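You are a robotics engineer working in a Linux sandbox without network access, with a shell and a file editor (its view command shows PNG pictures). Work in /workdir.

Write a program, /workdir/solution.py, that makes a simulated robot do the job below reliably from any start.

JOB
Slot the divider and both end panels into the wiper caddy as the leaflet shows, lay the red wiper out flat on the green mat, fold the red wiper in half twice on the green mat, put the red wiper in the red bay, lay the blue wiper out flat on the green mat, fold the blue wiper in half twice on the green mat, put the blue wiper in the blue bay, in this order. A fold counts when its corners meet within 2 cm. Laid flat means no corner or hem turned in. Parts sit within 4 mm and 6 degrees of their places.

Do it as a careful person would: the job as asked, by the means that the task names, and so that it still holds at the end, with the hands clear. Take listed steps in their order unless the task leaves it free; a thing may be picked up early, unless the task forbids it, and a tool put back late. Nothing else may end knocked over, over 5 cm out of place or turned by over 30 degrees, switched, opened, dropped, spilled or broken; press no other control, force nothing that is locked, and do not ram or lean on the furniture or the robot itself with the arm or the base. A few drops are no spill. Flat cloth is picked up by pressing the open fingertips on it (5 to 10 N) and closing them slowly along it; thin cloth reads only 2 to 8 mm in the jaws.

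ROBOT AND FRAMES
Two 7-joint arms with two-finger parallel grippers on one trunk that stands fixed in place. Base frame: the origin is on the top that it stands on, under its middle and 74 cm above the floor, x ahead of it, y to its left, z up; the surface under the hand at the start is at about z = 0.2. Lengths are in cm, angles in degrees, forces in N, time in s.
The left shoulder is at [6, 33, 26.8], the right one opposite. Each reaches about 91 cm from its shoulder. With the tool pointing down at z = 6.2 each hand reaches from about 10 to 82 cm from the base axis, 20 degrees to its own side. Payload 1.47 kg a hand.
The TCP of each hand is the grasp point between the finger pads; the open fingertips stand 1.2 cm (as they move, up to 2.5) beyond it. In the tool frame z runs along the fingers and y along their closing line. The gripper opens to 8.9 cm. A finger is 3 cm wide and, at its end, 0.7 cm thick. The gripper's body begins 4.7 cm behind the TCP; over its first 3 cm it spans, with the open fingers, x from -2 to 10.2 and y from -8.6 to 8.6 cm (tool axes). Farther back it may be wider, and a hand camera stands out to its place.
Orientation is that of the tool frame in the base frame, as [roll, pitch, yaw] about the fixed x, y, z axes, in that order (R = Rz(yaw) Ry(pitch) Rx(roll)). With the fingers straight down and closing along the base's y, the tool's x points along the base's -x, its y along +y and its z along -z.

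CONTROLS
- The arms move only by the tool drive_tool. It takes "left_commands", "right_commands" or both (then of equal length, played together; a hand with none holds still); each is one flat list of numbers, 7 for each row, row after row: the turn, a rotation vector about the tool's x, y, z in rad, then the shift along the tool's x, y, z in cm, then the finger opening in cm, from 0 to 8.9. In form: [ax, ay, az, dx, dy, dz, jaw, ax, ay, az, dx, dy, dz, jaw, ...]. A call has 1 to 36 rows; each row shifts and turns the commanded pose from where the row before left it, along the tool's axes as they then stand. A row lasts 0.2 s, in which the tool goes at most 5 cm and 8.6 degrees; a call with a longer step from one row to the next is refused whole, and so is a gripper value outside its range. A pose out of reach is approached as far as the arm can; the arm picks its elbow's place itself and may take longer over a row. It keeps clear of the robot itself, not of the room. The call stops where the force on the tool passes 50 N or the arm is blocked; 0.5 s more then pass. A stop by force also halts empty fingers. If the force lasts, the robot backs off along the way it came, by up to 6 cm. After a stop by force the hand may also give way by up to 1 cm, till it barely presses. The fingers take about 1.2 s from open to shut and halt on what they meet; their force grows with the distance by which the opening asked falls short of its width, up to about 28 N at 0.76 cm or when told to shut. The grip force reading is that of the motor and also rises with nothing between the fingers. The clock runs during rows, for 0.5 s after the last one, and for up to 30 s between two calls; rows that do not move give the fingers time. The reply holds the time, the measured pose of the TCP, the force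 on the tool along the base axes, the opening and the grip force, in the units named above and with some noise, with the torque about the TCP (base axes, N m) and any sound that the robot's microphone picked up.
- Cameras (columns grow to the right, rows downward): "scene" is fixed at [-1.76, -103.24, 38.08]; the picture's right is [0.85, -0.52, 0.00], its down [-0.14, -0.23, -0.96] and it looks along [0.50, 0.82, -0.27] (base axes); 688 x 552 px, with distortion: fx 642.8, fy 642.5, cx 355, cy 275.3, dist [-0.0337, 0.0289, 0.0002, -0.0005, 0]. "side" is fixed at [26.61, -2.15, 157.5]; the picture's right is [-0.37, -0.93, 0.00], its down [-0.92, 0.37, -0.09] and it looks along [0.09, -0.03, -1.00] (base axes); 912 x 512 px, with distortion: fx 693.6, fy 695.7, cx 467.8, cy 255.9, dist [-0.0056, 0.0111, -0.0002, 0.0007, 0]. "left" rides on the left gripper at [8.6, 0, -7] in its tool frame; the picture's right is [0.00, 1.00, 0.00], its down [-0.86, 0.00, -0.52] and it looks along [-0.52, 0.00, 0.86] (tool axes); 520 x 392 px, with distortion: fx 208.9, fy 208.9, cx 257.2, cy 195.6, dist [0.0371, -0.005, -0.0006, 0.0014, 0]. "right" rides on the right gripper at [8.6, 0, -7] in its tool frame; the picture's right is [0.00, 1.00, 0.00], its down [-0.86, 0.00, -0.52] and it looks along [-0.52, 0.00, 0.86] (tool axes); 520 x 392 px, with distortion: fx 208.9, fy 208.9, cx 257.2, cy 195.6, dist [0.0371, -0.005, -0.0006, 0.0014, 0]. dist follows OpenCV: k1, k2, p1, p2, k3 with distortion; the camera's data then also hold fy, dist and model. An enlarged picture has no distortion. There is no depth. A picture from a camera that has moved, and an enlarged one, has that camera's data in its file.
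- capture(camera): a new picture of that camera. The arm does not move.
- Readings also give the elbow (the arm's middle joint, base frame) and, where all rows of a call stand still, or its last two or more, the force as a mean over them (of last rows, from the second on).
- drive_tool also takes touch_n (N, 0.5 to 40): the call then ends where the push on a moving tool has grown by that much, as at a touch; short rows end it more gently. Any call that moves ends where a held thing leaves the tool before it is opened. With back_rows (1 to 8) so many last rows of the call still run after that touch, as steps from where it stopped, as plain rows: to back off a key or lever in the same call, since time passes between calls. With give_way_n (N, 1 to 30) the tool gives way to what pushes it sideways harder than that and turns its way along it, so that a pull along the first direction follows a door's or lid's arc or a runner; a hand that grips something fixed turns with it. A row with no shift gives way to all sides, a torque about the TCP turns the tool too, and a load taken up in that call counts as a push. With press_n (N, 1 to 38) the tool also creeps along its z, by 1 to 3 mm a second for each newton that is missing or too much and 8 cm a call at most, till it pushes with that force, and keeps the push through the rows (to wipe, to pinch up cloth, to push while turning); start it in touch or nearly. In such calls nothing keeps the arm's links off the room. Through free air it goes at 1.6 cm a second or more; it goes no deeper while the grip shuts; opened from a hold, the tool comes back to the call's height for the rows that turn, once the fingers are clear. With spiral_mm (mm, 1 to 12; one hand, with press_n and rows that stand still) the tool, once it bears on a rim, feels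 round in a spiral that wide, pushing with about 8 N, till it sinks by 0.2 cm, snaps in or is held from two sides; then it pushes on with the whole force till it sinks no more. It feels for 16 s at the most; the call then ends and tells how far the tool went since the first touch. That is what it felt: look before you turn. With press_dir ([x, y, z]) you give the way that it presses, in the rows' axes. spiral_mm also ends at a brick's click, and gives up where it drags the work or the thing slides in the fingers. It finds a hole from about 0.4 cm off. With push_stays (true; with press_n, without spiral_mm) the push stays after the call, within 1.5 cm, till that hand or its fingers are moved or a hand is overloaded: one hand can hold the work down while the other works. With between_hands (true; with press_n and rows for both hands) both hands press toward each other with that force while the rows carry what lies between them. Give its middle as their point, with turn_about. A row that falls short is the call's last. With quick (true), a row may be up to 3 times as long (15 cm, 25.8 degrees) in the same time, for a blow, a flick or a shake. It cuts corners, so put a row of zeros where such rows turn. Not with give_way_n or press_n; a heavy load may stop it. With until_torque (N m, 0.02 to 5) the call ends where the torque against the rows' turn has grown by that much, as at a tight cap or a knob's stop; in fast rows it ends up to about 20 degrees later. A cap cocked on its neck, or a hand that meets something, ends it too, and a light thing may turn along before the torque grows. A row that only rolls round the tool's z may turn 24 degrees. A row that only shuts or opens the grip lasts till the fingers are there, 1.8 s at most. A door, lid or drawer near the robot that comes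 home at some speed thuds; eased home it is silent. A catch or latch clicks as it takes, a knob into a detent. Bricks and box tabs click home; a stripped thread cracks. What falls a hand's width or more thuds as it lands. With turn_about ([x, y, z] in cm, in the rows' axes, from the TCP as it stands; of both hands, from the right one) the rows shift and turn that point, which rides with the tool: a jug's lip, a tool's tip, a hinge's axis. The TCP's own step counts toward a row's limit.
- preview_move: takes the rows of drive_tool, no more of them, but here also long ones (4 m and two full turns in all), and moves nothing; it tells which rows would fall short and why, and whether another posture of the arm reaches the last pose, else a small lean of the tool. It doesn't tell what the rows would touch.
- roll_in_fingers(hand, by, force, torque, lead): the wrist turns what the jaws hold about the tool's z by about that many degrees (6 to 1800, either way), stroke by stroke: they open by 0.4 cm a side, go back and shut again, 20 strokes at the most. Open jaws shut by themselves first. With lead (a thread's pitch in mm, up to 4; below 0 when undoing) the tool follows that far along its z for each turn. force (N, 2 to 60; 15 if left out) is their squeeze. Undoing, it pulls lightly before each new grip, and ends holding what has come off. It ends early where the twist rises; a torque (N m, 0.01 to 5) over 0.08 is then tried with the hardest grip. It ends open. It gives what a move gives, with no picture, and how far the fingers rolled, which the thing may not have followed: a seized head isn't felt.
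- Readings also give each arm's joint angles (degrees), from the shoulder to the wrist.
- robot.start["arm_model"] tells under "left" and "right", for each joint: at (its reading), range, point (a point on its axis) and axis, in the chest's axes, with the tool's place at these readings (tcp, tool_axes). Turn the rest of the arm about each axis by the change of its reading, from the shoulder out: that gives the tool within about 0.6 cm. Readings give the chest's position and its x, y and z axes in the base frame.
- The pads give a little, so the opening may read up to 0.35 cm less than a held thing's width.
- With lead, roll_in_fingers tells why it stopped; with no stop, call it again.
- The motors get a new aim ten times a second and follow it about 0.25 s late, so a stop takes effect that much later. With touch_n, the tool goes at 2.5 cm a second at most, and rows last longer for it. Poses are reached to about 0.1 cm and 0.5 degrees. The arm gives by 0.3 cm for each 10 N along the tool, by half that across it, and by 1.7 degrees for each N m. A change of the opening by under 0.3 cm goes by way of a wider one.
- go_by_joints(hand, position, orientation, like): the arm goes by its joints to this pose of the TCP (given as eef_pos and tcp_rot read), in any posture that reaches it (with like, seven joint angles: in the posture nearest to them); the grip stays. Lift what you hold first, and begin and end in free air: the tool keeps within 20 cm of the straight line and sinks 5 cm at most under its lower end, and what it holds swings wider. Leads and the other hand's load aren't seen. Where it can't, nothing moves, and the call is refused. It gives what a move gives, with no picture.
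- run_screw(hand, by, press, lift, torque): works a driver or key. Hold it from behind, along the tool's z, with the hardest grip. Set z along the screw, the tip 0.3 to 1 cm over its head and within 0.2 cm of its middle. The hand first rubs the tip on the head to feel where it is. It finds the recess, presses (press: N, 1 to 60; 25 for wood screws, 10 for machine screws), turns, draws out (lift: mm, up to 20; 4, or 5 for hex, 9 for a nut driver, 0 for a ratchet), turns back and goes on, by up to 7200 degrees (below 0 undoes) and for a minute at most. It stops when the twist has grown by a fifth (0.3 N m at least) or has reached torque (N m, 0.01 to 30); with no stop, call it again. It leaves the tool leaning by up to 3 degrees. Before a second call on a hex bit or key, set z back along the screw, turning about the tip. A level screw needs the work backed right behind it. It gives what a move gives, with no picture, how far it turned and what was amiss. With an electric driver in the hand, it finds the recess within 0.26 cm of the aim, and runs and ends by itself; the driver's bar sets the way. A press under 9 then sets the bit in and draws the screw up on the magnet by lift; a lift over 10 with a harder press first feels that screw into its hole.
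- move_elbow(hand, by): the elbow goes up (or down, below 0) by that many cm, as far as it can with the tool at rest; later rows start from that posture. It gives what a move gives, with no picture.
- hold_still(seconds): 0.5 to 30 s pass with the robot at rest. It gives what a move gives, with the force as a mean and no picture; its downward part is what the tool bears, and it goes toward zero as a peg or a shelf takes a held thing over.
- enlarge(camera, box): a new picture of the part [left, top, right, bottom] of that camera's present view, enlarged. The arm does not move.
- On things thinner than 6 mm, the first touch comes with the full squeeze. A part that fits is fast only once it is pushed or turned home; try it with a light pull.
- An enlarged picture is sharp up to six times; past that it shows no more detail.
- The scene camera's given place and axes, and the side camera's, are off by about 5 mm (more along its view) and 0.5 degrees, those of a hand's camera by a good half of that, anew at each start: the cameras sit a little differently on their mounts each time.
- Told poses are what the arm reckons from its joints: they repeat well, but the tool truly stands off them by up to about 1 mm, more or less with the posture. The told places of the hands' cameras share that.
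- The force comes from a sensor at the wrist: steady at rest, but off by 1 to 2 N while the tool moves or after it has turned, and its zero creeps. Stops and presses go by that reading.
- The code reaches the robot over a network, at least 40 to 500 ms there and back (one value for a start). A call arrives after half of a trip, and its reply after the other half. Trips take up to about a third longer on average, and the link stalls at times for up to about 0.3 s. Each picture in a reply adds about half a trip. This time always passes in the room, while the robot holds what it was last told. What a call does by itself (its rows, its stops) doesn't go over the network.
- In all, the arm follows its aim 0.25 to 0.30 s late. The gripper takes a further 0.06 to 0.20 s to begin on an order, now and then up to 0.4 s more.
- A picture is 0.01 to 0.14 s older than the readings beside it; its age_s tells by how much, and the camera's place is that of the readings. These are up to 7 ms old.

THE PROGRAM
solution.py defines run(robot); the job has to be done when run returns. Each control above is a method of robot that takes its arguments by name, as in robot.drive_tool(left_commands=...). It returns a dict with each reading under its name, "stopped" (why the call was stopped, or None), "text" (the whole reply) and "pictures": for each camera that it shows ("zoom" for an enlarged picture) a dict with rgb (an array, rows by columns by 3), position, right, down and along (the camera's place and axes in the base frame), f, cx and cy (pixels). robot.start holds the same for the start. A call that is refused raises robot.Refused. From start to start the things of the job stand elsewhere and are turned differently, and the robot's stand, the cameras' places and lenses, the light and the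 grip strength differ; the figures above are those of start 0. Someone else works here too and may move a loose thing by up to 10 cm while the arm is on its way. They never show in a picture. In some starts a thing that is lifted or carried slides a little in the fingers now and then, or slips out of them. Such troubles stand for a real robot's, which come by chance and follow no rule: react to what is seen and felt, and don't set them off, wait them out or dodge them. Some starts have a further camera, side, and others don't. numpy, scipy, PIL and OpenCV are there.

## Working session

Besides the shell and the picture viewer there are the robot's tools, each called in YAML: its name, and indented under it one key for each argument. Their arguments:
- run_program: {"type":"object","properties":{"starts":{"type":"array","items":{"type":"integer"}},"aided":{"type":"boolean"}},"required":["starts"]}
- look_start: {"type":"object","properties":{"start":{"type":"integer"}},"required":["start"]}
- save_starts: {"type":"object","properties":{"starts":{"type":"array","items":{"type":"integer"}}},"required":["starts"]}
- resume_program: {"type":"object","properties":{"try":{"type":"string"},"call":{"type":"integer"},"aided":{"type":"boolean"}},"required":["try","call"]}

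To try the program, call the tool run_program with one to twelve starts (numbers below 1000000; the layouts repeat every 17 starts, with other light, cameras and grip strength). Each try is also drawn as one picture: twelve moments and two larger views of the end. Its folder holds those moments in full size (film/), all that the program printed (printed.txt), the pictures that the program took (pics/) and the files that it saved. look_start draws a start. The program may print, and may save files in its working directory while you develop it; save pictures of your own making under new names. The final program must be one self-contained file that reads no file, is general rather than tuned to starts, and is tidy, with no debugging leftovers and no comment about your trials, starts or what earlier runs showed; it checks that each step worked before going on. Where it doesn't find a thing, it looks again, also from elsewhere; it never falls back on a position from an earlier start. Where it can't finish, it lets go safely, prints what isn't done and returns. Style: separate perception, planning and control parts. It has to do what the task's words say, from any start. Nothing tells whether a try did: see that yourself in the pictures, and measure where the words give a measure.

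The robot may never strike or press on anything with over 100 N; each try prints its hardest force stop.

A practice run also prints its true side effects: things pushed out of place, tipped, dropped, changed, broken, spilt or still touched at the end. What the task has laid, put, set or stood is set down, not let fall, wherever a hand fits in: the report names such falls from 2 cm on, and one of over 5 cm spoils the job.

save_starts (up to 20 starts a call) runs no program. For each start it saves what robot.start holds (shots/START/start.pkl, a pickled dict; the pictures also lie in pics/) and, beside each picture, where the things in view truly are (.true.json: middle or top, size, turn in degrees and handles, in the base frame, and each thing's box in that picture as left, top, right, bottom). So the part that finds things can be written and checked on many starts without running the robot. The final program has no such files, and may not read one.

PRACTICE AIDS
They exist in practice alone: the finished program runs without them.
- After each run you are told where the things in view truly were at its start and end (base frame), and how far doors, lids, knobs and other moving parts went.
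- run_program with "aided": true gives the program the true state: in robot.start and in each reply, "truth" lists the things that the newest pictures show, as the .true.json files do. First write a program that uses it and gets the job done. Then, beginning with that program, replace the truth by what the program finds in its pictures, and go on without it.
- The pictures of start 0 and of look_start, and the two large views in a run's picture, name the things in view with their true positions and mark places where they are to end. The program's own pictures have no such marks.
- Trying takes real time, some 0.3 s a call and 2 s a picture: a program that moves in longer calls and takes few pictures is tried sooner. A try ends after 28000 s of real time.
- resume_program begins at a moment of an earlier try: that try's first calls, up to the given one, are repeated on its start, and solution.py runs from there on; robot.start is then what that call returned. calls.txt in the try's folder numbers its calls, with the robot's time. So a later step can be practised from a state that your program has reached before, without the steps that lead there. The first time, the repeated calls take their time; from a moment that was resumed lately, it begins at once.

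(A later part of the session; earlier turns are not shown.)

```bash
cd /workdir; cat src/a_head.py src/f_rig.py
```

```text
"""Assemble the wiper caddy, then flatten, fold and stow the red and the blue wiper.

Parts: geometry, perception (pictures to places), planning (places to poses),
control (poses to motion) and the job that ties them together. Units: cm, degrees, N.
"""
import contextlib
import itertools
from dataclasses import dataclass, field, replace

import cv2
import numpy as np
from scipy import ndimage, optimize
from scipy.spatial.transform import Rotation

# ---------------------------------------------------------------- robot and work pieces

HANDS = ("left", "right")
OTHER = {"left": "right", "right": "left"}
SIDE = {"left": 1, "right": -1}
SHOULDER = {"left": np.array([6.0, 33.0]), "right": np.array([6.0, -33.0])}
OPEN = 8.9
CAMERA_AT = np.array([8.6, 0.0, -7.0])
CAMERA_SLANT = 31.0

MAT_TOP = 0.2
CADDY_HALF = np.array([19.5, 9.3])
CADDY_FLOOR, CADDY_RIM = 0.6, 5.7
SLOT_PITCH = 17.8
BAY_AT = {"red": -8.9, "blue": 8.9}
LABEL_HALF = np.array([5.5, 6.5])
PANEL_HALF, FOOT_HALF = 8.9, np.array([7.5, 1.4])
PANEL_HEIGHT = {"divider": 5.0, "end panel": 8.5}
HANDLE_EDGES = (5.7, 7.5)
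TOPPLED = (("divider", 105.0), ("end panel", 100.0), ("divider", 78.0), ("end panel", 80.0))
LEAFLET_SLOPE, LEAFLET_TOP, LEAFLET_SPAN = 0.58, 27.5, (-45.0, 2.5)
WIPER = 27.5


class Trouble(Exception):
    """A step did not work out; the caller may look again and retry."""


class Slipped(Trouble):
    """Something has left the fingers."""


# ---------------------------------------------------------------- geometry

DOWN = Rotation.from_euler("xyz", [180, 0, 180], degrees=True)


def norm(v):
    return np.linalg.norm(v, axis=-1)


def unit(v):
    return v / np.maximum(norm(v), 1e-9)[..., None]


def across(v):
    """The vector a quarter turn to the left of v."""
    return np.stack([-v[..., 1], v[..., 0]], -1)


def heading(v):
    return np.degrees(np.arctan2(v[..., 1], v[..., 0]))


def along(angle):
    a = np.radians(angle)
    return np.stack([np.cos(a), np.sin(a)], -1)


def wrap(angle, period=360.0):
    return (angle + period / 2) % period - period / 2


def lift(xy, z):
    xy = np.asarray(xy, float)
    return np.concatenate([xy, np.broadcast_to(np.asarray(z, float), xy.shape[:-1])[..., None]], -1)


def fit_line(points):
    """A point on and the direction of the line through the points, outliers set aside."""
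    dx, dy, x, y = cv2.fitLine(np.float32(points), cv2.DIST_HUBER, 0.05, 1e-3, 1e-3).ravel()
    return np.array([x, y], float), np.array([dx, dy], float)


def crossing(a, b):
    (p, d), (q, e) = a, b
    return p + d * ((q - p) @ across(e)) / (d @ across(e) or 1e-9)


@dataclass
class Frame:
    """A place and a turn on the table."""
    origin: np.ndarray
    angle: float

    @property
    def axes(self):
        return np.array([along(self.angle), along(self.angle + 90)])

    def out(self, local):
        return self.origin + np.asarray(local, float) @ self.axes

    def into(self, points):
        return (np.asarray(points, float) - self.origin) @ self.axes.T


def pose(xy, z, yaw, jaw, tilt=(0.0, 0.0)):
    """[x, y, z, yaw, tilt x, tilt y, jaw]. At yaw 0 the camera is on the hand's -x side and
    the jaws close along y; yaw is not wrapped, so that it tells how the wrist is wound."""
    return np.array([xy[0], xy[1], z, yaw, tilt[0], tilt[1], jaw], float)


def leaning(direction, angle):
    """The tilt that takes the wrist toward a direction."""
    return across(np.asarray(direction, float)) * angle


def attitude(p):
    return (Rotation.from_rotvec([p[4], p[5], 0], degrees=True)
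            * Rotation.from_euler("z", p[3], degrees=True) * DOWN)


def pose_from(position, rotation, like):
    """The pose of a measured tool, with the winding and the jaw of a known pose."""
    finger = rotation.apply([0, 0, 1.0])
    axis = np.cross([0, 0, -1.0], finger)
    tilt = unit(axis) * np.degrees(np.arctan2(norm(axis), -finger[2]))
    x = (Rotation.from_rotvec(tilt, degrees=True).inv() * rotation * DOWN.inv()).apply([1.0, 0, 0])
    return pose(position, position[2], like[3] + wrap(heading(x) - like[3]), like[6], tilt)


def moved(p, xy=(0.0, 0.0), dz=0.0, z=None, jaw=None):
    q = p.copy()
    q[:2] += xy
    q[2] = q[2] + dz if z is None else z
    if jaw is not None:
        q[6] = jaw
    return q


# ---------------------------------------------------------------- control: arms and cameras

ZOOM_BOX = [90, 0, 430, 256]
PINCH_PRESS, STROKE_PRESS = 7.0, 4.0
TWO_LAYERS = 0.32


def rows_of(poses):
    rows = []
    for a, b in zip(poses, poses[1:]):
        back = attitude(a).inv()
        rows += [*(back * attitude(b)).as_rotvec(), *back.apply(b[:3] - a[:3]), np.clip(b[6], 0, OPEN)]
    return [float(value) for value in rows]


class Rig:
    """Moves the arms through poses, and takes pictures."""

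    def __init__(self, robot):
        self.robot, self.reply, self.at = robot, robot.start, {}
        self.errors = {hand: np.zeros(6) for hand in HANDS}
        self.eyes = [hand for hand in ("right", "left") if is_usable(robot.start["pictures"][hand])]
        for hand in HANDS:
            self.locate(hand, min(OPEN, self.opening(hand)))

    def joints(self, hand):
        return self.reply[hand + "_joint angles"]

    def locate(self, hand, jaw):
        """Take up where a hand is; the last joint tells how its wrist is wound."""
        yaw = azimuth(hand, self.reply[hand + "_eef_pos"]) + SIDE[hand] * (180 + self.joints(hand)[6])
        self.at[hand] = pose((0, 0), 0, yaw, jaw)
        self.at[hand] = self.measured(hand)

    def measured(self, hand):
        rotation = Rotation.from_euler("xyz", self.reply[hand + "_tcp_rot"], degrees=True)
        return pose_from(self.reply[hand + "_eef_pos"], rotation, self.at[hand])

    def opening(self, hand):
        return self.reply[hand + "_opening"]

    def wrench(self, hand):
        """The force (N) and the torque (N cm) on a tool."""
        return np.array([self.reply[hand + "_force"], 100 * np.asarray(self.reply[hand + "_moment"])])

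    def holds(self, hand):
        return self.at[hand][6] == 0 and self.opening(hand) > 0.08

    def steps(self, paths, speed, turn, rows=0):
        """The paths, cut into steps that the hands take together."""
        poses = {hand: [self.at[hand]] for hand in paths}
        for goals in zip(*(np.atleast_2d(path) for path in paths.values())):
            gaps = [goal - poses[hand][-1] for hand, goal in zip(paths, goals)]
            count = max(max(norm(gap[:3]) / speed, (abs(gap[3]) + norm(gap[4:6])) / turn, abs(gap[6]) / OPEN) for gap in gaps)
            count = max(rows, int(np.ceil(count - 1e-3)))
            for hand, gap, goal in zip(paths, gaps, goals):
                poses[hand] += [goal - gap * k / count for k in reversed(range(count))]
        return {hand: path if len(path) > 1 else path * 2 for hand, path in poses.items()}

    def apart(self, paths):
        """How near the arms come to each other on the paths; starting out from nearer than usual is allowed for."""
        poses = self.steps(paths, speed=4.0, turn=15.0)
        gaps = [clearance({**self.at, **dict(zip(poses, step))}) for step in zip(*poses.values())]
        return min(gaps) + max(0.0, ARMS_APART + 0.3 - gaps[0])

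    def can(self, paths):
        """Whether the arms reach all of the paths without meeting each other."""
        if self.apart(paths) < ARMS_APART:
            return False
        poses = self.steps(paths, speed=40.0, turn=70.0)
        try:
            reply = self.robot.preview_move(**{hand + "_commands": rows_of(poses[hand][:37]) for hand in paths})
        except self.robot.Refused:
            return False
        return "fall short" not in reply["text"]

    def move(self, paths, **options):
        """Follow the paths; tells whether a wanted touch ended the move. Only what is being carried must stay in the fingers."""
        goals = {hand: np.atleast_2d(path)[-1] for hand, path in paths.items()}
        try:
            return self.follow(paths, **options)
        except Slipped:
            if "press_n" not in options and any(goal[6] == 0 for goal in goals.values()):
                raise
            return self.follow(goals, **options)

    def follow(self, paths, speed=4.5, turn=8.0, rows=0, **options):
        if self.apart(paths) < ARMS_APART / 2:
            raise Trouble("the arms would come too close to each other")
        poses = self.steps(paths, speed, turn, rows)
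        for first in range(0, len(next(iter(poses.values()))) - 1, 36):
            part = {hand: poses[hand][first:first + 37] for hand in paths}
            try:
                self.reply = self.robot.drive_tool(**{hand + "_commands": rows_of(part[hand]) for hand in part}, **options)
            except self.robot.Refused as refusal:
                raise Trouble(f"a move was refused: {refusal}") from refusal
            stopped, missed = self.reply["stopped"], False
            for hand in part:
                self.at[hand] = part[hand][-1].copy()
                there = self.measured(hand)
                off = norm(there[:3] - self.at[hand][:3]) > 1.2 or norm(there[3:6] - self.at[hand][3:6]) > 6
                missed |= off and "press_n" not in options
                if stopped or off or "press_n" in options:
                    self.at[hand] = there
            if stopped and "left the tool" in stopped:
                raise Slipped(stopped)
            if stopped and "touch_n" in options:
                return True
            if stopped or missed:
                raise Trouble(stopped or "a pose was out of reach")
        return False

    def shift(self, hands, xy=(0.0, 0.0), dz=0.0, z=None, jaw=None, **options):
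        return self.move({hand: moved(self.at[hand], xy, dz, z, jaw) for hand in hands}, **options)

    def routes(self, goals, height=TRAVEL_HEIGHT):
        """Paths to the goals: straight, or by way of each arm's own side where that keeps the arms apart."""
        options = [{hand: route(hand, self.at[hand], goal, height, aside) for hand, goal in goals.items()}
                   for aside in (0.0, 14.0)]
        return max(options, key=lambda paths: round(min(self.apart(paths), ARMS_APART + 2), 1))

    def straighten(self, goals):
        """Bring empty arms that have drifted, or have far to turn, into their natural posture, wound for their goals."""
        hands = [hand for hand, goal in goals.items()
                 if abs(self.joints(hand)[2]) > 30 or abs(winding(hand, goal) - winding(hand, self.at[hand])) > 70]
        if not hands or any(self.at[hand][6] == 0 for hand in HANDS):
            return
        high = perches(self.at)
        self.move({hand: [moved(self.at[hand], z=max(self.at[hand][2], TRAVEL_HEIGHT)), high[hand]]
                   for hand in (HANDS if self.at["left"][1] - self.at["right"][1] < 36 else hands)})
        for hand in hands:
            p = wound_like(hand, high[hand], goals[hand])
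            with contextlib.suppress(self.robot.Refused):
                self.reply = self.robot.go_by_joints(hand=hand, position=p[:3].tolist(), like=list(map(float, natural_posture(hand, p))),
                                                     orientation=attitude(p).as_euler("xyz", degrees=True).tolist())
                self.locate(hand, p[6])
                if not self.reply["stopped"] and norm(self.at[hand] - p) < 2.0:
                    self.at[hand] = p

    def travel(self, goals, height=TRAVEL_HEIGHT):
        self.straighten(goals)
        self.move(self.routes(goals, height))

    def make_room(self, hand, places):
        """Take the other hand out of the way if it is near any of the places."""
        other = OTHER[hand]
        nearest = max(SIDE[other] * place[1] for place in [self.at[hand], *places])
        if SIDE[other] * self.at[other][1] - nearest < 30 and norm(self.at[other][:2] - resting(other)[:2]) > 3:
            self.move(self.routes({other: resting(other, np.clip(winding(other, self.at[other]), -110, 110))}))

    def prepare(self, paths):
        """Get ready to go down to where the paths begin; tells whether the hands get there and along them."""
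        if len(paths) == 1:
            self.make_room(*next(iter(paths.items())))
        elif min(clearance(dict(zip(paths, step))) for step in zip(*paths.values())) < ARMS_APART:
            return False
        above = {hand: moved(path[0], dz=6.0) for hand, path in paths.items()}
        self.straighten(above)
        return self.can({hand: way + paths[hand] for hand, way in self.routes(above).items()})

    def view(self, hand, box=ZOOM_BOX):
        if box is None:
            return View(self.robot.capture(camera=hand)["pictures"][hand], hand, self.errors[hand])
        return View(self.robot.enlarge(camera=hand, box=list(box))["pictures"]["zoom"], hand, self.errors[hand])

    def look(self, table, target, height, yaws=(0, 90, 180, 270), hands=HANDS, box=ZOOM_BOX):
        """A picture of a place from above, by the camera that gets there most easily."""
        options = []
        for hand, yaw in itertools.product([h for h in self.eyes if h in hands] or self.eyes, yaws):
            p = viewpoint(hand, np.asarray(target, float), height, yaw)
            if table.suits(hand, [p]):
                cost = (norm(p[:3] - self.at[hand][:3]) / 20 + abs(p[3] - self.at[hand][3]) / 40
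                        + abs(norm(p[4:6]) - LOOK_PITCH) / 2 + max(0, twist(hand, p) - 130) / 10)
                options.append((cost, hand, p))
        for _, hand, p in sorted(options, key=lambda option: option[0]):
            self.make_room(hand, [p])
            self.straighten({hand: p})
            if self.can(self.routes({hand: p})):
                self.move(self.routes({hand: p}))
                self.shift([hand])
                return self.view(hand, box)
        raise Trouble("no camera gets a view of the place")

    # ------------------------------------------------------------ control: panels in the fingers

    def take_panel(self, hand, grip):
        self.travel({hand: moved(grip, dz=7.0)})
        if self.move({hand: grip}, speed=1.0, touch_n=8.0):
            raise Trouble("the fingers met something at a panel")
        self.shift([hand], jaw=0.0)
        self.shift([hand], rows=2)
        if not self.holds(hand):
            raise Trouble("the fingers missed a panel")

    def release_panel(self, hand):
        self.shift([hand], jaw=2.5, rows=5)
        self.shift([hand], dz=9.0)

    def carry_panel(self, hand, goal, height):
        """Carry the held panel over to a pose and lower it there; tells whether it met something on the way down."""
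        self.move({hand: route(hand, self.at[hand], goal, height)[:-1]}, speed=2.5, turn=6.0)
        self.shift([hand], rows=2)
        return self.move({hand: goal}, speed=0.5, touch_n=5.0)

    def slot_panel(self, hand, way):
        """Take the held panel along its way into a slot; tells whether it got all the way down."""
        if self.carry_panel(hand, way[0], way[-1][2] + 1.0 + CARRY_OVER) or self.move({hand: way[1]}, speed=0.3, touch_n=4.0):
            return False
        free, bottom = self.wrench(hand), way[-1]
        self.move({hand: way[2]}, rows=4, touch_n=8.0)
        self.move({hand: way[3:5]}, turn=1.0)
        for _ in range(5):
            self.move({hand: bottom}, speed=0.4, touch_n=7.0)
            to_go = self.at[hand][2] - bottom[2] - 1.0
            if not 0.4 < to_go < 3.9:
                break
            ease = np.clip(0.02 * (self.wrench(hand) - free)[0, :2], -0.15, 0.15)
            self.shift([hand], ease, dz=0.1)
            bottom = moved(self.at[hand], z=bottom[2])
        return to_go < 0.8

    def stand_panel(self, hand, place):
        """Stand the held panel on the table again."""
        self.carry_panel(hand, moved(place, dz=3.0, jaw=0.0), place[2] + CARRY_OVER)
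        self.move({hand: moved(place, dz=-1.0, jaw=0.0)}, speed=0.4, touch_n=8.0)
        self.release_panel(hand)

    def right_panel(self, hand, path):
        """Feel for the raised edge of a toppled panel's foot, and press it down along its path; tells whether it was there."""
        self.travel({hand: moved(path[0], dz=7.0)})
        self.move({hand: moved(path[0], dz=1.5)}, speed=1.5, touch_n=6.0)
        felt = self.move({hand: moved(path[0], dz=-1.0)}, speed=0.25, touch_n=3.0) and self.at[hand][2] < path[0][2] + 1.0
        if felt:
            self.shift([hand], rows=3, press_n=STROKE_PRESS)
            self.move({hand: [moved(p, dz=self.at[hand][2] - path[0][2]) for p in path[1:]]}, rows=4, press_n=STROKE_PRESS)
        back = attitude(path[0]).apply([0, 0, -9.0])
        self.shift([hand], back[:2], dz=back[2], speed=1.5)
        return felt

    # ------------------------------------------------------------ control: cloth in the fingers

    def touch_down(self, grips, force=PINCH_PRESS):
        """Set the fingertips on the cloth and press."""
        self.travel({hand: moved(p, dz=6.0) for hand, p in grips.items()})
        self.move({hand: [moved(p, dz=1.5), p] for hand, p in grips.items()}, speed=2.5, rows=2)
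        self.shift(grips, rows=3, press_n=force)

    def shut(self, hands):
        """Shut the fingers along the cloth and lift a little; gives the hands that hold nothing."""
        with contextlib.suppress(Trouble):
            self.shift(hands, dz=-0.01, jaw=0.0, rows=9, press_n=PINCH_PRESS)
        return self.empty_handed(hands)

    def empty_handed(self, hands):
        with contextlib.suppress(Trouble):
            self.shift(hands, jaw=0.0, rows=2)
        with contextlib.suppress(Trouble):
            self.shift(hands, dz=1.2, jaw=0.0, rows=3)
        return [hand for hand in hands if not self.holds(hand)]

    def pinch(self, grips, outward):
        """Pinch up the cloth; a hand that comes up empty tries again a little farther in."""
        for deeper, wider in ((0.0, 0.0), (0.5, -0.6), (1.6, 1.4)):
            self.touch_down({hand: moved(p, -deeper * outward[hand], jaw=p[6] + wider) for hand, p in grips.items()})
            grips = {hand: grips[hand] for hand in self.shut(grips)}
            if not grips:
                return
            self.shift(grips, dz=2.0, jaw=3.0)
        raise Trouble("the pinch missed the cloth")

    def peel(self, paths, grips):
        """One hand pushes the upper hem in and rocks back onto the hem that this bares; then the other one sets down too."""
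        (hand, (start, pushed, rocked, _)), (other, waiting) = paths.items()
        self.travel({hand: moved(start, dz=6.0), other: waiting[0]})
        self.move({hand: [moved(start, dz=1.5), start]}, speed=2.5, rows=2)
        self.shift([hand], rows=3, press_n=STROKE_PRESS)
        rise = self.at[hand][2] - start[2]
        self.move({hand: moved(pushed, dz=rise)}, rows=4, press_n=STROKE_PRESS)
        self.move({hand: moved(rocked, dz=rise)}, turn=3.0, press_n=STROKE_PRESS)
        self.move({other: [waiting[-1], grips[other]]}, speed=2.0, rows=2)
        self.shift(HANDS, rows=3, press_n=PINCH_PRESS)

    def put_back(self, grips):
        """Set a pinch down and spread it out again."""
        self.shift(grips, dz=-1.2, speed=0.6)
        self.shift(grips, rows=2, press_n=STROKE_PRESS)
        self.move({hand: moved(self.at[hand], jaw=p[6]) for hand, p in grips.items()}, rows=7, press_n=STROKE_PRESS)
        self.shift(grips, dz=6.0)

    def lay_over(self, paths, ahead):
        """Lift the pinched wiper till it hangs, lay it over and let it go."""
        self.move({hand: path[1:5] for hand, path in paths.items()}, speed=1.5, turn=5.0)
        self.shift(HANDS, rows=3)
        self.move({hand: path[5:] for hand, path in paths.items()}, speed=1.2)
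        self.shift(HANDS, ahead, jaw=3.0, rows=5)
        self.shift(HANDS, dz=7.0)

    def sweep_up(self, paths):
        """Pinch with the inner fingers at rest, so that the outer ones push all layers of an edge up against them."""
        self.touch_down({hand: path[0] for hand, path in paths.items()})
        for stage in zip(*(path[1:] for path in paths.values())):
            self.move({hand: moved(p, z=self.at[hand][2]) for hand, p in zip(paths, stage)}, rows=11, press_n=PINCH_PRESS)
        if self.empty_handed(paths):
            raise Trouble("the pinch missed the cloth")

    def tauten(self, most, force=2.5):
        """Draw the hands apart till the cloth between them pulls; gives how far each one went."""
        gap = self.at["left"][:2] - self.at["right"][:2]
        self.move({hand: moved(self.at[hand], SIDE[hand] * most * unit(gap)) for hand in HANDS}, speed=0.3, touch_n=force)
        if not all(self.holds(hand) for hand in HANDS):
            raise Trouble("the wiper slipped from a hand")
        return (norm(self.at["left"][:2] - self.at["right"][:2]) - norm(gap)) / 2 - 0.1

    def release_cloth(self, hands):
        self.shift(hands, jaw=3.0, rows=4)
        self.shift(hands, dz=6.0)

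    def stroke(self, paths, rows=3):
        """Slide the fingertips along the cloth; a stroke that is cut short is left at that."""
        self.touch_down({hand: start for hand, (start, _) in paths.items()}, force=STROKE_PRESS)
        with contextlib.suppress(Trouble):
            self.move({hand: self.at[hand] + end - start for hand, (start, end) in paths.items()}, speed=0.5, rows=rows, press_n=STROKE_PRESS)
        self.shift(paths, dz=6.0)
```

```bash
cd /workdir; cat src/g_job.py
```

```text
# ---------------------------------------------------------------- the job: survey and assembly

FOLD_LIMITS = (2.4, 2.6, 2.8, 3.0, 3.2, 3.4)


class Job:
    def __init__(self, robot):
        self.rig, self.table = Rig(robot), Table()
        self.loose = []

    def retry(self, step, *arguments, tries=3):
        for attempt in range(tries):
            try:
                return step(*arguments)
            except Trouble as trouble:
                self.let_go()
                if attempt == tries - 1:
                    raise trouble

    def let_go(self):
        """Set down whatever the hands hold, open them and lift them clear."""
        rig = self.rig
        shut, holding = [hand for hand in HANDS if rig.at[hand][6] == 0], list(filter(rig.holds, HANDS))
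        steps = []
        if holding and self.table.mat:
            spot, _ = self.table.spot()
            middle = np.mean([rig.at[hand][:2] for hand in holding], 0)
            if max(rig.at[hand][2] for hand in holding) > 7:
                steps.append(lambda: rig.shift(holding, z=32.0, speed=2.5))
                steps.append(lambda: rig.shift(holding, spot.origin - middle, speed=2.5))
            steps.append(lambda: rig.shift(holding, z=3.4, speed=0.5, touch_n=6.0))
        steps.append(lambda: shut and rig.shift(shut, jaw=3.5, rows=4))
        steps += [lambda hand=hand: rig.at[hand][2] < TRAVEL_HEIGHT and rig.shift([hand], z=TRAVEL_HEIGHT) for hand in HANDS]
        steps += [lambda hand=hand: clearance(rig.at) < 6 and rig.shift([hand], (0.0, 12.0 * SIDE[hand])) for hand in HANDS]
        for step in steps:
            with contextlib.suppress(Trouble):
                step()

    def survey(self):
        """Find the caddy, and by its labels the true place of each hand's camera."""
        rig, table, views = self.rig, self.table, []
        rig.travel({hand: viewpoint(hand, np.array([34.0, 30.0 * SIDE[hand]]), 44, 20 * SIDE[hand])
                    for hand in HANDS}, height=30.0)
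        sightings = itertools.chain(
            (rig.view(hand, None) for hand in rig.eyes),
            (rig.look(table, (36.0, y), 44, box=None) for y in (-45.0, -15.0, 15.0, 45.0)))
        table.caddy = next(filter(None, map(find_caddy, sightings)), None)
        if table.caddy is None:
            raise Trouble("the caddy was not found")
        for hand in rig.eyes:
            stations = ((90, 27), (180, 36), (270, 27)) if hand == rig.eyes[0] else ((90, 32),)
            for turn, height in stations:
                try:
                    views.append(rig.look(table, table.caddy.origin, height, [table.caddy.angle + SIDE[hand] * turn], [hand]))
                except Trouble:
                    continue
                if len(views) == 1:
                    table.caddy = find_caddy(views[0]) or table.caddy
        table.caddy, errors = fit_caddy(views, table.caddy, hands=sorted({view.hand for view in views}))
        rig.errors.update(errors)

    def look_over_mat(self, shift=0.0):
        """Measure the mat and find the panels that stand about."""
        rig, table = self.rig, self.table
        views = [rig.look(table, table.caddy.out([-9.0 + shift, 27.0 + 5 * k]), 40,
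                          [table.caddy.angle + turn, table.caddy.angle + turn + 180], box=None)
                 for k, turn in enumerate((270, 0))]
        table.mat = find_mat(views, table.caddy)
        self.loose = find_panels(views, table.beside_caddy)
        return views

    def stand_up(self, views):
        """Set a toppled panel on its foot again, of two that lie on each other the upper one; tells whether there was one."""
        toppled = [p for p in find_panels(views, self.table.beside_caddy, toppled=True) if p.score > 0.5]
        for panel in sorted(toppled, key=lambda p: p.tilt > 90):
            if self.right(panel) or self.right(panel.reversed()):
                return True
        return False

    def right(self, panel):
        """Tells whether the panel's foot was in reach and where it seemed to be."""
        for hand, path in righting_ways(panel):
            if self.workable({hand: path}):
                view = self.rig.look(self.table, panel.frame.out([0.0, 2.0]), 26.0, path[0][3] + np.arange(0, 360, 90), [hand])
                ways = righting_ways(measure_panel(view, measure_panel(view, panel)))
                return self.rig.right_panel(hand, next(way for h, way in ways if h == hand and abs(wrap(way[0][3] - path[0][3])) < 90))
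        return False

    def choose_panel(self, kind, slot):
        """A standing panel of a kind; for the far slot the farther one of two."""
        def fitting():
            return [p for p in self.loose if p.score > 0.42 and p.kind == kind]

        for shift in (0.0, -8.0, 6.0, -14.0):
            if fitting() and sum(p.kind == "divider" and p.score > 0.42 for p in self.loose) == (kind == "divider"):
                break
            try:
                views = self.look_over_mat(shift)
                if not fitting() and self.stand_up(views):
                    self.look_over_mat(shift)
            except Trouble:
                self.let_go()
        if not fitting():
            raise Trouble(f"no standing {kind} was found")
        return max(fitting()[:2 if slot > 0 else 1], key=lambda p: p.frame.origin[0])

    def inspect(self, hand, panel, yaw):
        """Look down on a panel; gives it as it stands now."""
        view = self.rig.look(self.table, panel.frame.origin - 2.5 * along(yaw), panel.top + 19.0,
                             [yaw, yaw + 180, yaw + 90, yaw - 90], [hand])
        return measure_panel(view, panel)

    def is_seated(self, kind, slot):
        """Look into the caddy, take up where it stands now, and tell whether the panel sits in its slot."""
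        rig, table = self.rig, self.table
        view = rig.look(table, table.caddy.out([0.5 * slot, 0.0]), 33.0, [table.caddy.angle + 90, table.caddy.angle + 270])
        caddy = follow_caddy(view, table.caddy, "red" if slot < 0 else "blue")
        table.caddy, _ = fit_caddy([view], caddy)
        goal = seated(table, kind, slot)
        found = measure_panel(view, goal)
        return (found.score > 0.3 and norm(found.frame.origin - goal.frame.origin) < 0.6
                and abs(wrap(found.frame.angle - goal.frame.angle, 180)) < 3)

    def plan_transfer(self, panel, goal, others, ends):
        """The hand, its hold on the panel, its pose at the pick and its way to the goal."""
        rig = self.rig
        for (hand, take, put, pitch, offset), end in itertools.product(transfers(self.table, panel, goal, others), ends):
            pick, place = panel_grip(hand, panel, take, pitch, offset), panel_grip(hand, goal, put, pitch, offset)
            way = way_into_slot(place, goal, end) if end else [place]
            if rig.prepare({hand: [pick, *route(hand, pick, way[0], place[2] + CARRY_OVER), *way[1:]]}):
                return hand, (take, pitch, offset), pick, way
        return None

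    def pick_up(self, panel, hand, hold, pick, way):
        """Look at the panel once more and take it; gives the pose of the pick."""
        panel = self.inspect(hand, panel, pick[3])
        if panel.score < 0.42:
            raise Trouble(f"the {panel.kind} has been moved")
        pick = panel_grip(hand, panel, *hold)
        self.rig.make_room(hand, [pick, way[0]])
        self.rig.take_panel(hand, pick)
        return pick

    def clear_round(self, panel, others):
        """Stand the nearest of the other panels elsewhere."""
        for other in sorted(others, key=panel.distance):
            rest = [p for p in [panel, *others] if p is not other]
            plan = panel.distance(other) < 10 and self.plan_transfer(other, set_aside(self.table, other, rest), rest, (0,))
            if plan:
                self.pick_up(other, *plan)
                self.rig.stand_panel(plan[0], plan[3][0])
                return
        raise Trouble(f"the {panel.kind} is out of reach")

    def insert(self, kind, slot, ends):
        rig, panel = self.rig, self.choose_panel(kind, slot)
        others, self.loose = [p for p in self.loose if p is not panel and p.score > 0.42], []
        plan = self.plan_transfer(panel, seated(self.table, kind, slot), others, ends)
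        if plan is None:
            self.clear_round(panel, others)
            return
        hand, way, pick = plan[0], plan[3], self.pick_up(panel, *plan)
        if not rig.slot_panel(hand, way):
            rig.stand_panel(hand, pick)
            raise Trouble(f"the {kind} does not go into its slot")
        rig.release_panel(hand)
        self.loose = others

    def fit_panel(self, kind, slot):
        for ends in ((1, -1), (-1, 1)) * 3:
            try:
                self.insert(kind, slot, ends)
            except Trouble:
                self.let_go()
            if self.retry(self.is_seated, kind, slot):
                return
        raise Trouble(f"the {kind} is not in its slot")

    # ------------------------------------------------------------ the job: laying a wiper flat

    def see_wiper(self, colour):
        """The wiper's outline from above, looked for round the mat if it is not where it was."""
        rig, table = self.rig, self.table
        spot, _ = table.spot()
        beside = [table.mat.frame.out([x, 14.0]) for x in (12.0, 26.0)]
        places = [table.sighted[colour]] if colour in table.sighted else []
        for place in places + beside + [spot.origin, table.mat.frame.out([15.0, 30.0])]:
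            outline = None
            for height in (40, 40, 48):
                try:
                    view = rig.look(table, place, height, spot.angle + np.arange(0, 360, 90), box=None)
                except Trouble:
                    break
                outline = find_wiper(view, colour, table.beside_caddy)
                if outline is None:
                    break
                if outline.whole and norm(outline.middle - place) < 8:
                    outline = find_wiper(rig.view(view.hand, view.box_round(outline)), colour, table.beside_caddy) or outline
                    break
                place = outline.middle
            if outline is not None:
                table.sighted[colour] = outline.middle
                return outline
        raise Trouble(f"the {colour} wiper was not found")

    def workable(self, paths):
        """Whether the hands have room and reach for their paths; if so, they are ready for them."""
        return all(self.table.suits(hand, path) for hand, path in paths.items()) and self.rig.prepare(paths)

    def stroke(self, strokes):
        """Make the strokes together; tells whether the hands reach them."""
        for paths in stroking_ways(self.table, strokes, self.rig.at):
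            if self.workable(paths):
                self.rig.stroke(paths)
                return True
        return False

    def hang(self, hold, frame, most, x=0.0, lean=0.0):
        """Let the pinched wiper hang free, and draw it taut between the hands."""
        paths = hold.lifting(frame, x, lean)
        self.rig.move({hand: path[:1] for hand, path in paths.items()}, speed=2.0)
        self.rig.move({hand: path[1:] for hand, path in paths.items()}, speed=2.5, turn=5.0)
        hold.spread = self.rig.tauten(most)

    def lay_from_tip(self, colour, outline, past):
        """Hang the wiper from one tip and lay it out along the mat."""
        rig, table = self.rig, self.table
        for tip in likely_corners(outline, past.trail, past.setbacks):
            pinch = on_one_layer(tip_pinch(tip), tip, outline.surface, 0.0)
            for hand, grip, way, ahead in kite_ways(table, pinch, rig.at)[:3]:
                if rig.prepare({hand: [grip, *way]}):
                    rig.pinch({hand: grip}, {hand: pinch.outward})
                    table.sighted[colour], past.trail = (way[4][:2] + way[-1][:2]) / 2, None
                    rig.move({hand: way[:4]}, speed=3.5)
                    rig.move({hand: way[4:]}, speed=2.2)
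                    rig.release_cloth([hand])
                    past.laid(-ahead, "tip")
                    return
        raise Trouble("no tip of the wiper is in reach")

    def lay_from_pair(self, colour, pinches, is_hem, past):
        """Hang the wiper from two tips and lay it out across the mat; tells whether the hands reach these."""
        rig = self.rig
        for hold, way, spot in spreading_ways(self.table, pinches, is_hem):
            (x, _, lean), spread = way[0], max(0.0, (24.0 if is_hem else 32.0) - hold.gap()) / 2
            grips, lifting, laying = hold.grips(), hold.lifting(spot, x, lean), replace(hold, spread=spread).paths(spot, way)
            if self.workable({hand: [grips[hand], *lifting[hand], *laying[hand]] for hand in HANDS}):
                rig.pinch(grips, hold.outward(hold.frame))
                self.table.sighted[colour], past.trail = spot.origin, None
                self.hang(hold, spot, spread + 2.0, x, lean)
                rig.move(hold.paths(spot, way[1:]), speed=1.8)
                rig.release_cloth(HANDS)
                past.laid(np.sign(x) * along(spot.angle), "hem" if is_hem else "ends")
                return True
        return False

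    def lay_anew(self, colour, outline, past):
        """Lay the wiper from two tips, or else from one. Where that does not open it, take it otherwise than before."""
        if past.hem_lays < (3 if outline.cover < 0.6 else 6):
            deeper = 4.5 * (past.hem_lays in (3, 5))
            for _, first, second, is_hem in tip_pairs(outline, past.trail, past.hung_from)[past.setbacks:past.setbacks + 4]:
                if self.lay_from_pair(colour, pair_pinches(first, second, is_hem, outline.surface, deeper), is_hem, past):
                    return
        self.lay_from_tip(colour, outline, past)

    def iron(self, sheet, past):
        """Smooth out the corners that curl; tells whether there was one to smooth."""
        done = False
        for k in curled_corners(sheet, past):
            corner = sheet.square_corners[k]
            for hand, path in ironing_ways(self.table, corner, unit(corner - sheet.frame.origin), self.rig.at):
                if self.workable({hand: path}):
                    past.ironed.append(k)
                    self.rig.stroke({hand: path}, rows=12)
                    done = True
                    break
        return done

    def slide(self, colour, sheet, past):
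        """Draw an open wiper along the mat; tells whether there was a slide to make."""
        for side, shift in slides_for(self.table, sheet, past) if past.slides < (7 if sheet.fault < 1.35 else 4) else ():
            past.slides += 1
            if any(map(self.stroke, slide_strokes(sheet, side, shift))):
                self.table.sighted[colour] = sheet.frame.origin + shift
                return True
            past.slides -= 1
        return False

    def flatten(self, colour, creaseward):
        """Work on the wiper till it lies flat on the mat; gives it as it lies. A folded one is taken at its open side."""
        past = Progress(trail=None if creaseward is None else -creaseward)
        for _ in range(45):
            try:
                outline = self.see_wiper(colour)
                sheet = read_sheet(outline)
                if self.iron(sheet, past):
                    continue
                if lies_flat(self.table, outline, sheet, past.slides):
                    return sheet
                if not self.slide(colour, sheet, past):
                    self.lay_anew(colour, outline, past)
            except Trouble:
                self.let_go()
                past.setbacks += 1
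        raise Trouble(f"the {colour} wiper does not come to lie flat")

    # ------------------------------------------------------------ the job: folding and stowing

    def fold(self, colour, options):
        """Make the first of the folds that the hands get through; gives the way to its crease,
        or None if the fingers did not get all layers and have put the wiper back."""
        rig = self.rig
        fold = next((fold for fold in options if self.workable(fold.whole_paths())), None)
        if fold is None:
            raise Trouble("the hands do not reach the middle of the wiper")
        grips = fold.hold.grips()
        if fold.peel:
            rig.peel(fold.peeling(), grips)
        else:
            rig.touch_down(grips)
        if rig.shut(grips) or (fold.peel and rig.opening(next(iter(grips))) < TWO_LAYERS):
            rig.put_back(grips)
            return None
        self.table.sighted[colour] = fold.result.origin
        rig.lay_over(fold.paths(), fold.result.axes[0])
        return fold.result.axes[0]

    def check_fold(self, colour, creaseward, width, enough):
        """The folded wiper as it lies, if its corners meet well enough."""
        outline = self.see_wiper(colour)
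        folded = read_folded(outline, creaseward)
        if folded.misfit(width) > enough or self.table.on_mat(outline) < 0.85:
            raise Trouble("the corners of the fold do not meet")
        return folded

    def fold_again(self, colour, creaseward, enough):
        """Check the first fold, make the second one and check that; gives the way to its crease."""
        for peel in PEELS:
            strip = self.check_fold(colour, creaseward, WIPER, enough)
            ahead = self.fold(colour, second_folds(self.table, strip, peel))
            if ahead is not None:
                return self.check_fold(colour, ahead, WIPER / 2, enough).frame.axes[0]
        raise Trouble("the fingers do not get both layers")

    def fold_twice(self, colour):
        """Lay the wiper flat and fold it twice, anew until the folds are good; gives the way to the last crease."""
        creaseward = None
        for enough in FOLD_LIMITS:
            sheet, creaseward = self.flatten(colour, creaseward), None
            try:
                creaseward = self.fold(colour, first_folds(self.table, sheet))
                if creaseward is not None:
                    return self.fold_again(colour, creaseward, enough)
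            except Trouble:
                self.let_go()
        raise Trouble(f"the corners of the {colour} wiper do not come to meet")

    def look_into_bay(self, colour):
        bay = self.table.bay(colour)
        return self.rig.look(self.table, bay.origin, 33.0, [bay.angle + 90, bay.angle + 270])

    def stow(self, colour, creaseward):
        """Take the folded wiper by its crease and lay it into its bay."""
        rig, table = self.rig, self.table
        self.retry(self.find_caddy_again, colour)
        for hand, sweep, way, ahead in stowing_ways(table, colour, read_folded(self.see_wiper(colour), creaseward)):
            if rig.prepare({hand: sweep[:1] + way}):
                rig.sweep_up({hand: sweep})
                rig.move({hand: way[:2]}, speed=2.0)
                rig.move({hand: way[2:3]}, speed=2.0, turn=5.0)
                rig.move({hand: way[3:]}, speed=1.2)
                rig.shift([hand], 1.2 * ahead, jaw=3.0, rows=5)
                rig.shift([hand], z=TRAVEL_HEIGHT + 3)
                return
        raise Trouble(f"the {colour} bay is out of reach")

    def find_caddy_again(self, colour):
        view = self.look_into_bay(colour)
        self.table.caddy, _ = fit_caddy([view], follow_caddy(view, self.table.caddy, colour), [colour])

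    def bay_content(self, colour):
        """The outline of the wiper in its bay, or None if the bay shows no more than its label."""
        bay = self.table.bay(colour)
        outline = find_wiper(self.look_into_bay(colour), colour, lambda xy: norm(xy - bay.origin) < 12)
        return outline if outline and not is_label(outline, bay) else None

    def unstow(self, colour):
        """Take the wiper out of its bay and back to the mat."""
        rig = self.rig
        for hand, grip, way in unstowing_ways(self.table, colour):
            if rig.prepare({hand: [grip, *way]}):
                rig.pinch({hand: grip}, {hand: along(grip[3] + 90)})
                rig.move({hand: way}, speed=2.0)
                rig.release_cloth([hand])
                self.table.sighted[colour] = way[-1][:2]
                return
        raise Trouble(f"the {colour} bay is out of reach")

    def put_away(self, colour):
        """Flatten, fold and stow a wiper; what goes wrong on the way is done over from the start."""
        for enough in (1.3, 1.6, 1.9):
            creaseward = self.fold_twice(colour)
            try:
                self.stow(colour, creaseward)
            except Trouble:
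                self.let_go()
            outline = self.retry(self.bay_content, colour)
            if outline and lies_folded(outline, self.table.bay(colour), enough):
                return
            if outline:
                self.retry(self.unstow, colour)
        raise Trouble(f"the {colour} wiper does not come to lie folded in its bay")

    def park(self):
        self.let_go()
        with contextlib.suppress(Trouble):
            self.rig.move(self.rig.routes({hand: wound_like(hand, resting(hand), self.rig.at[hand]) for hand in HANDS}))

    def steps(self):
        yield "find the caddy", lambda: self.retry(self.survey)
        for kind, slot in SLOTS:
            yield f"slot in the {kind} at {slot:+.0f} cm", lambda kind=kind, slot=slot: self.fit_panel(kind, slot)
        yield "measure the cleared mat", lambda: self.retry(self.look_over_mat)
        for colour in BAY_AT:
            yield f"flatten, fold and stow the {colour} wiper", lambda colour=colour: self.put_away(colour)


def run(robot):
    job = Job(robot)
    to_do = list(job.steps())
    try:
        while to_do:
            to_do[0][1]()
            del to_do[0]
    except Trouble as trouble:
        print(f"Stopped: {trouble}. Not done: {'; '.join(name for name, _ in to_do)}.")
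    finally:
        job.park()
```

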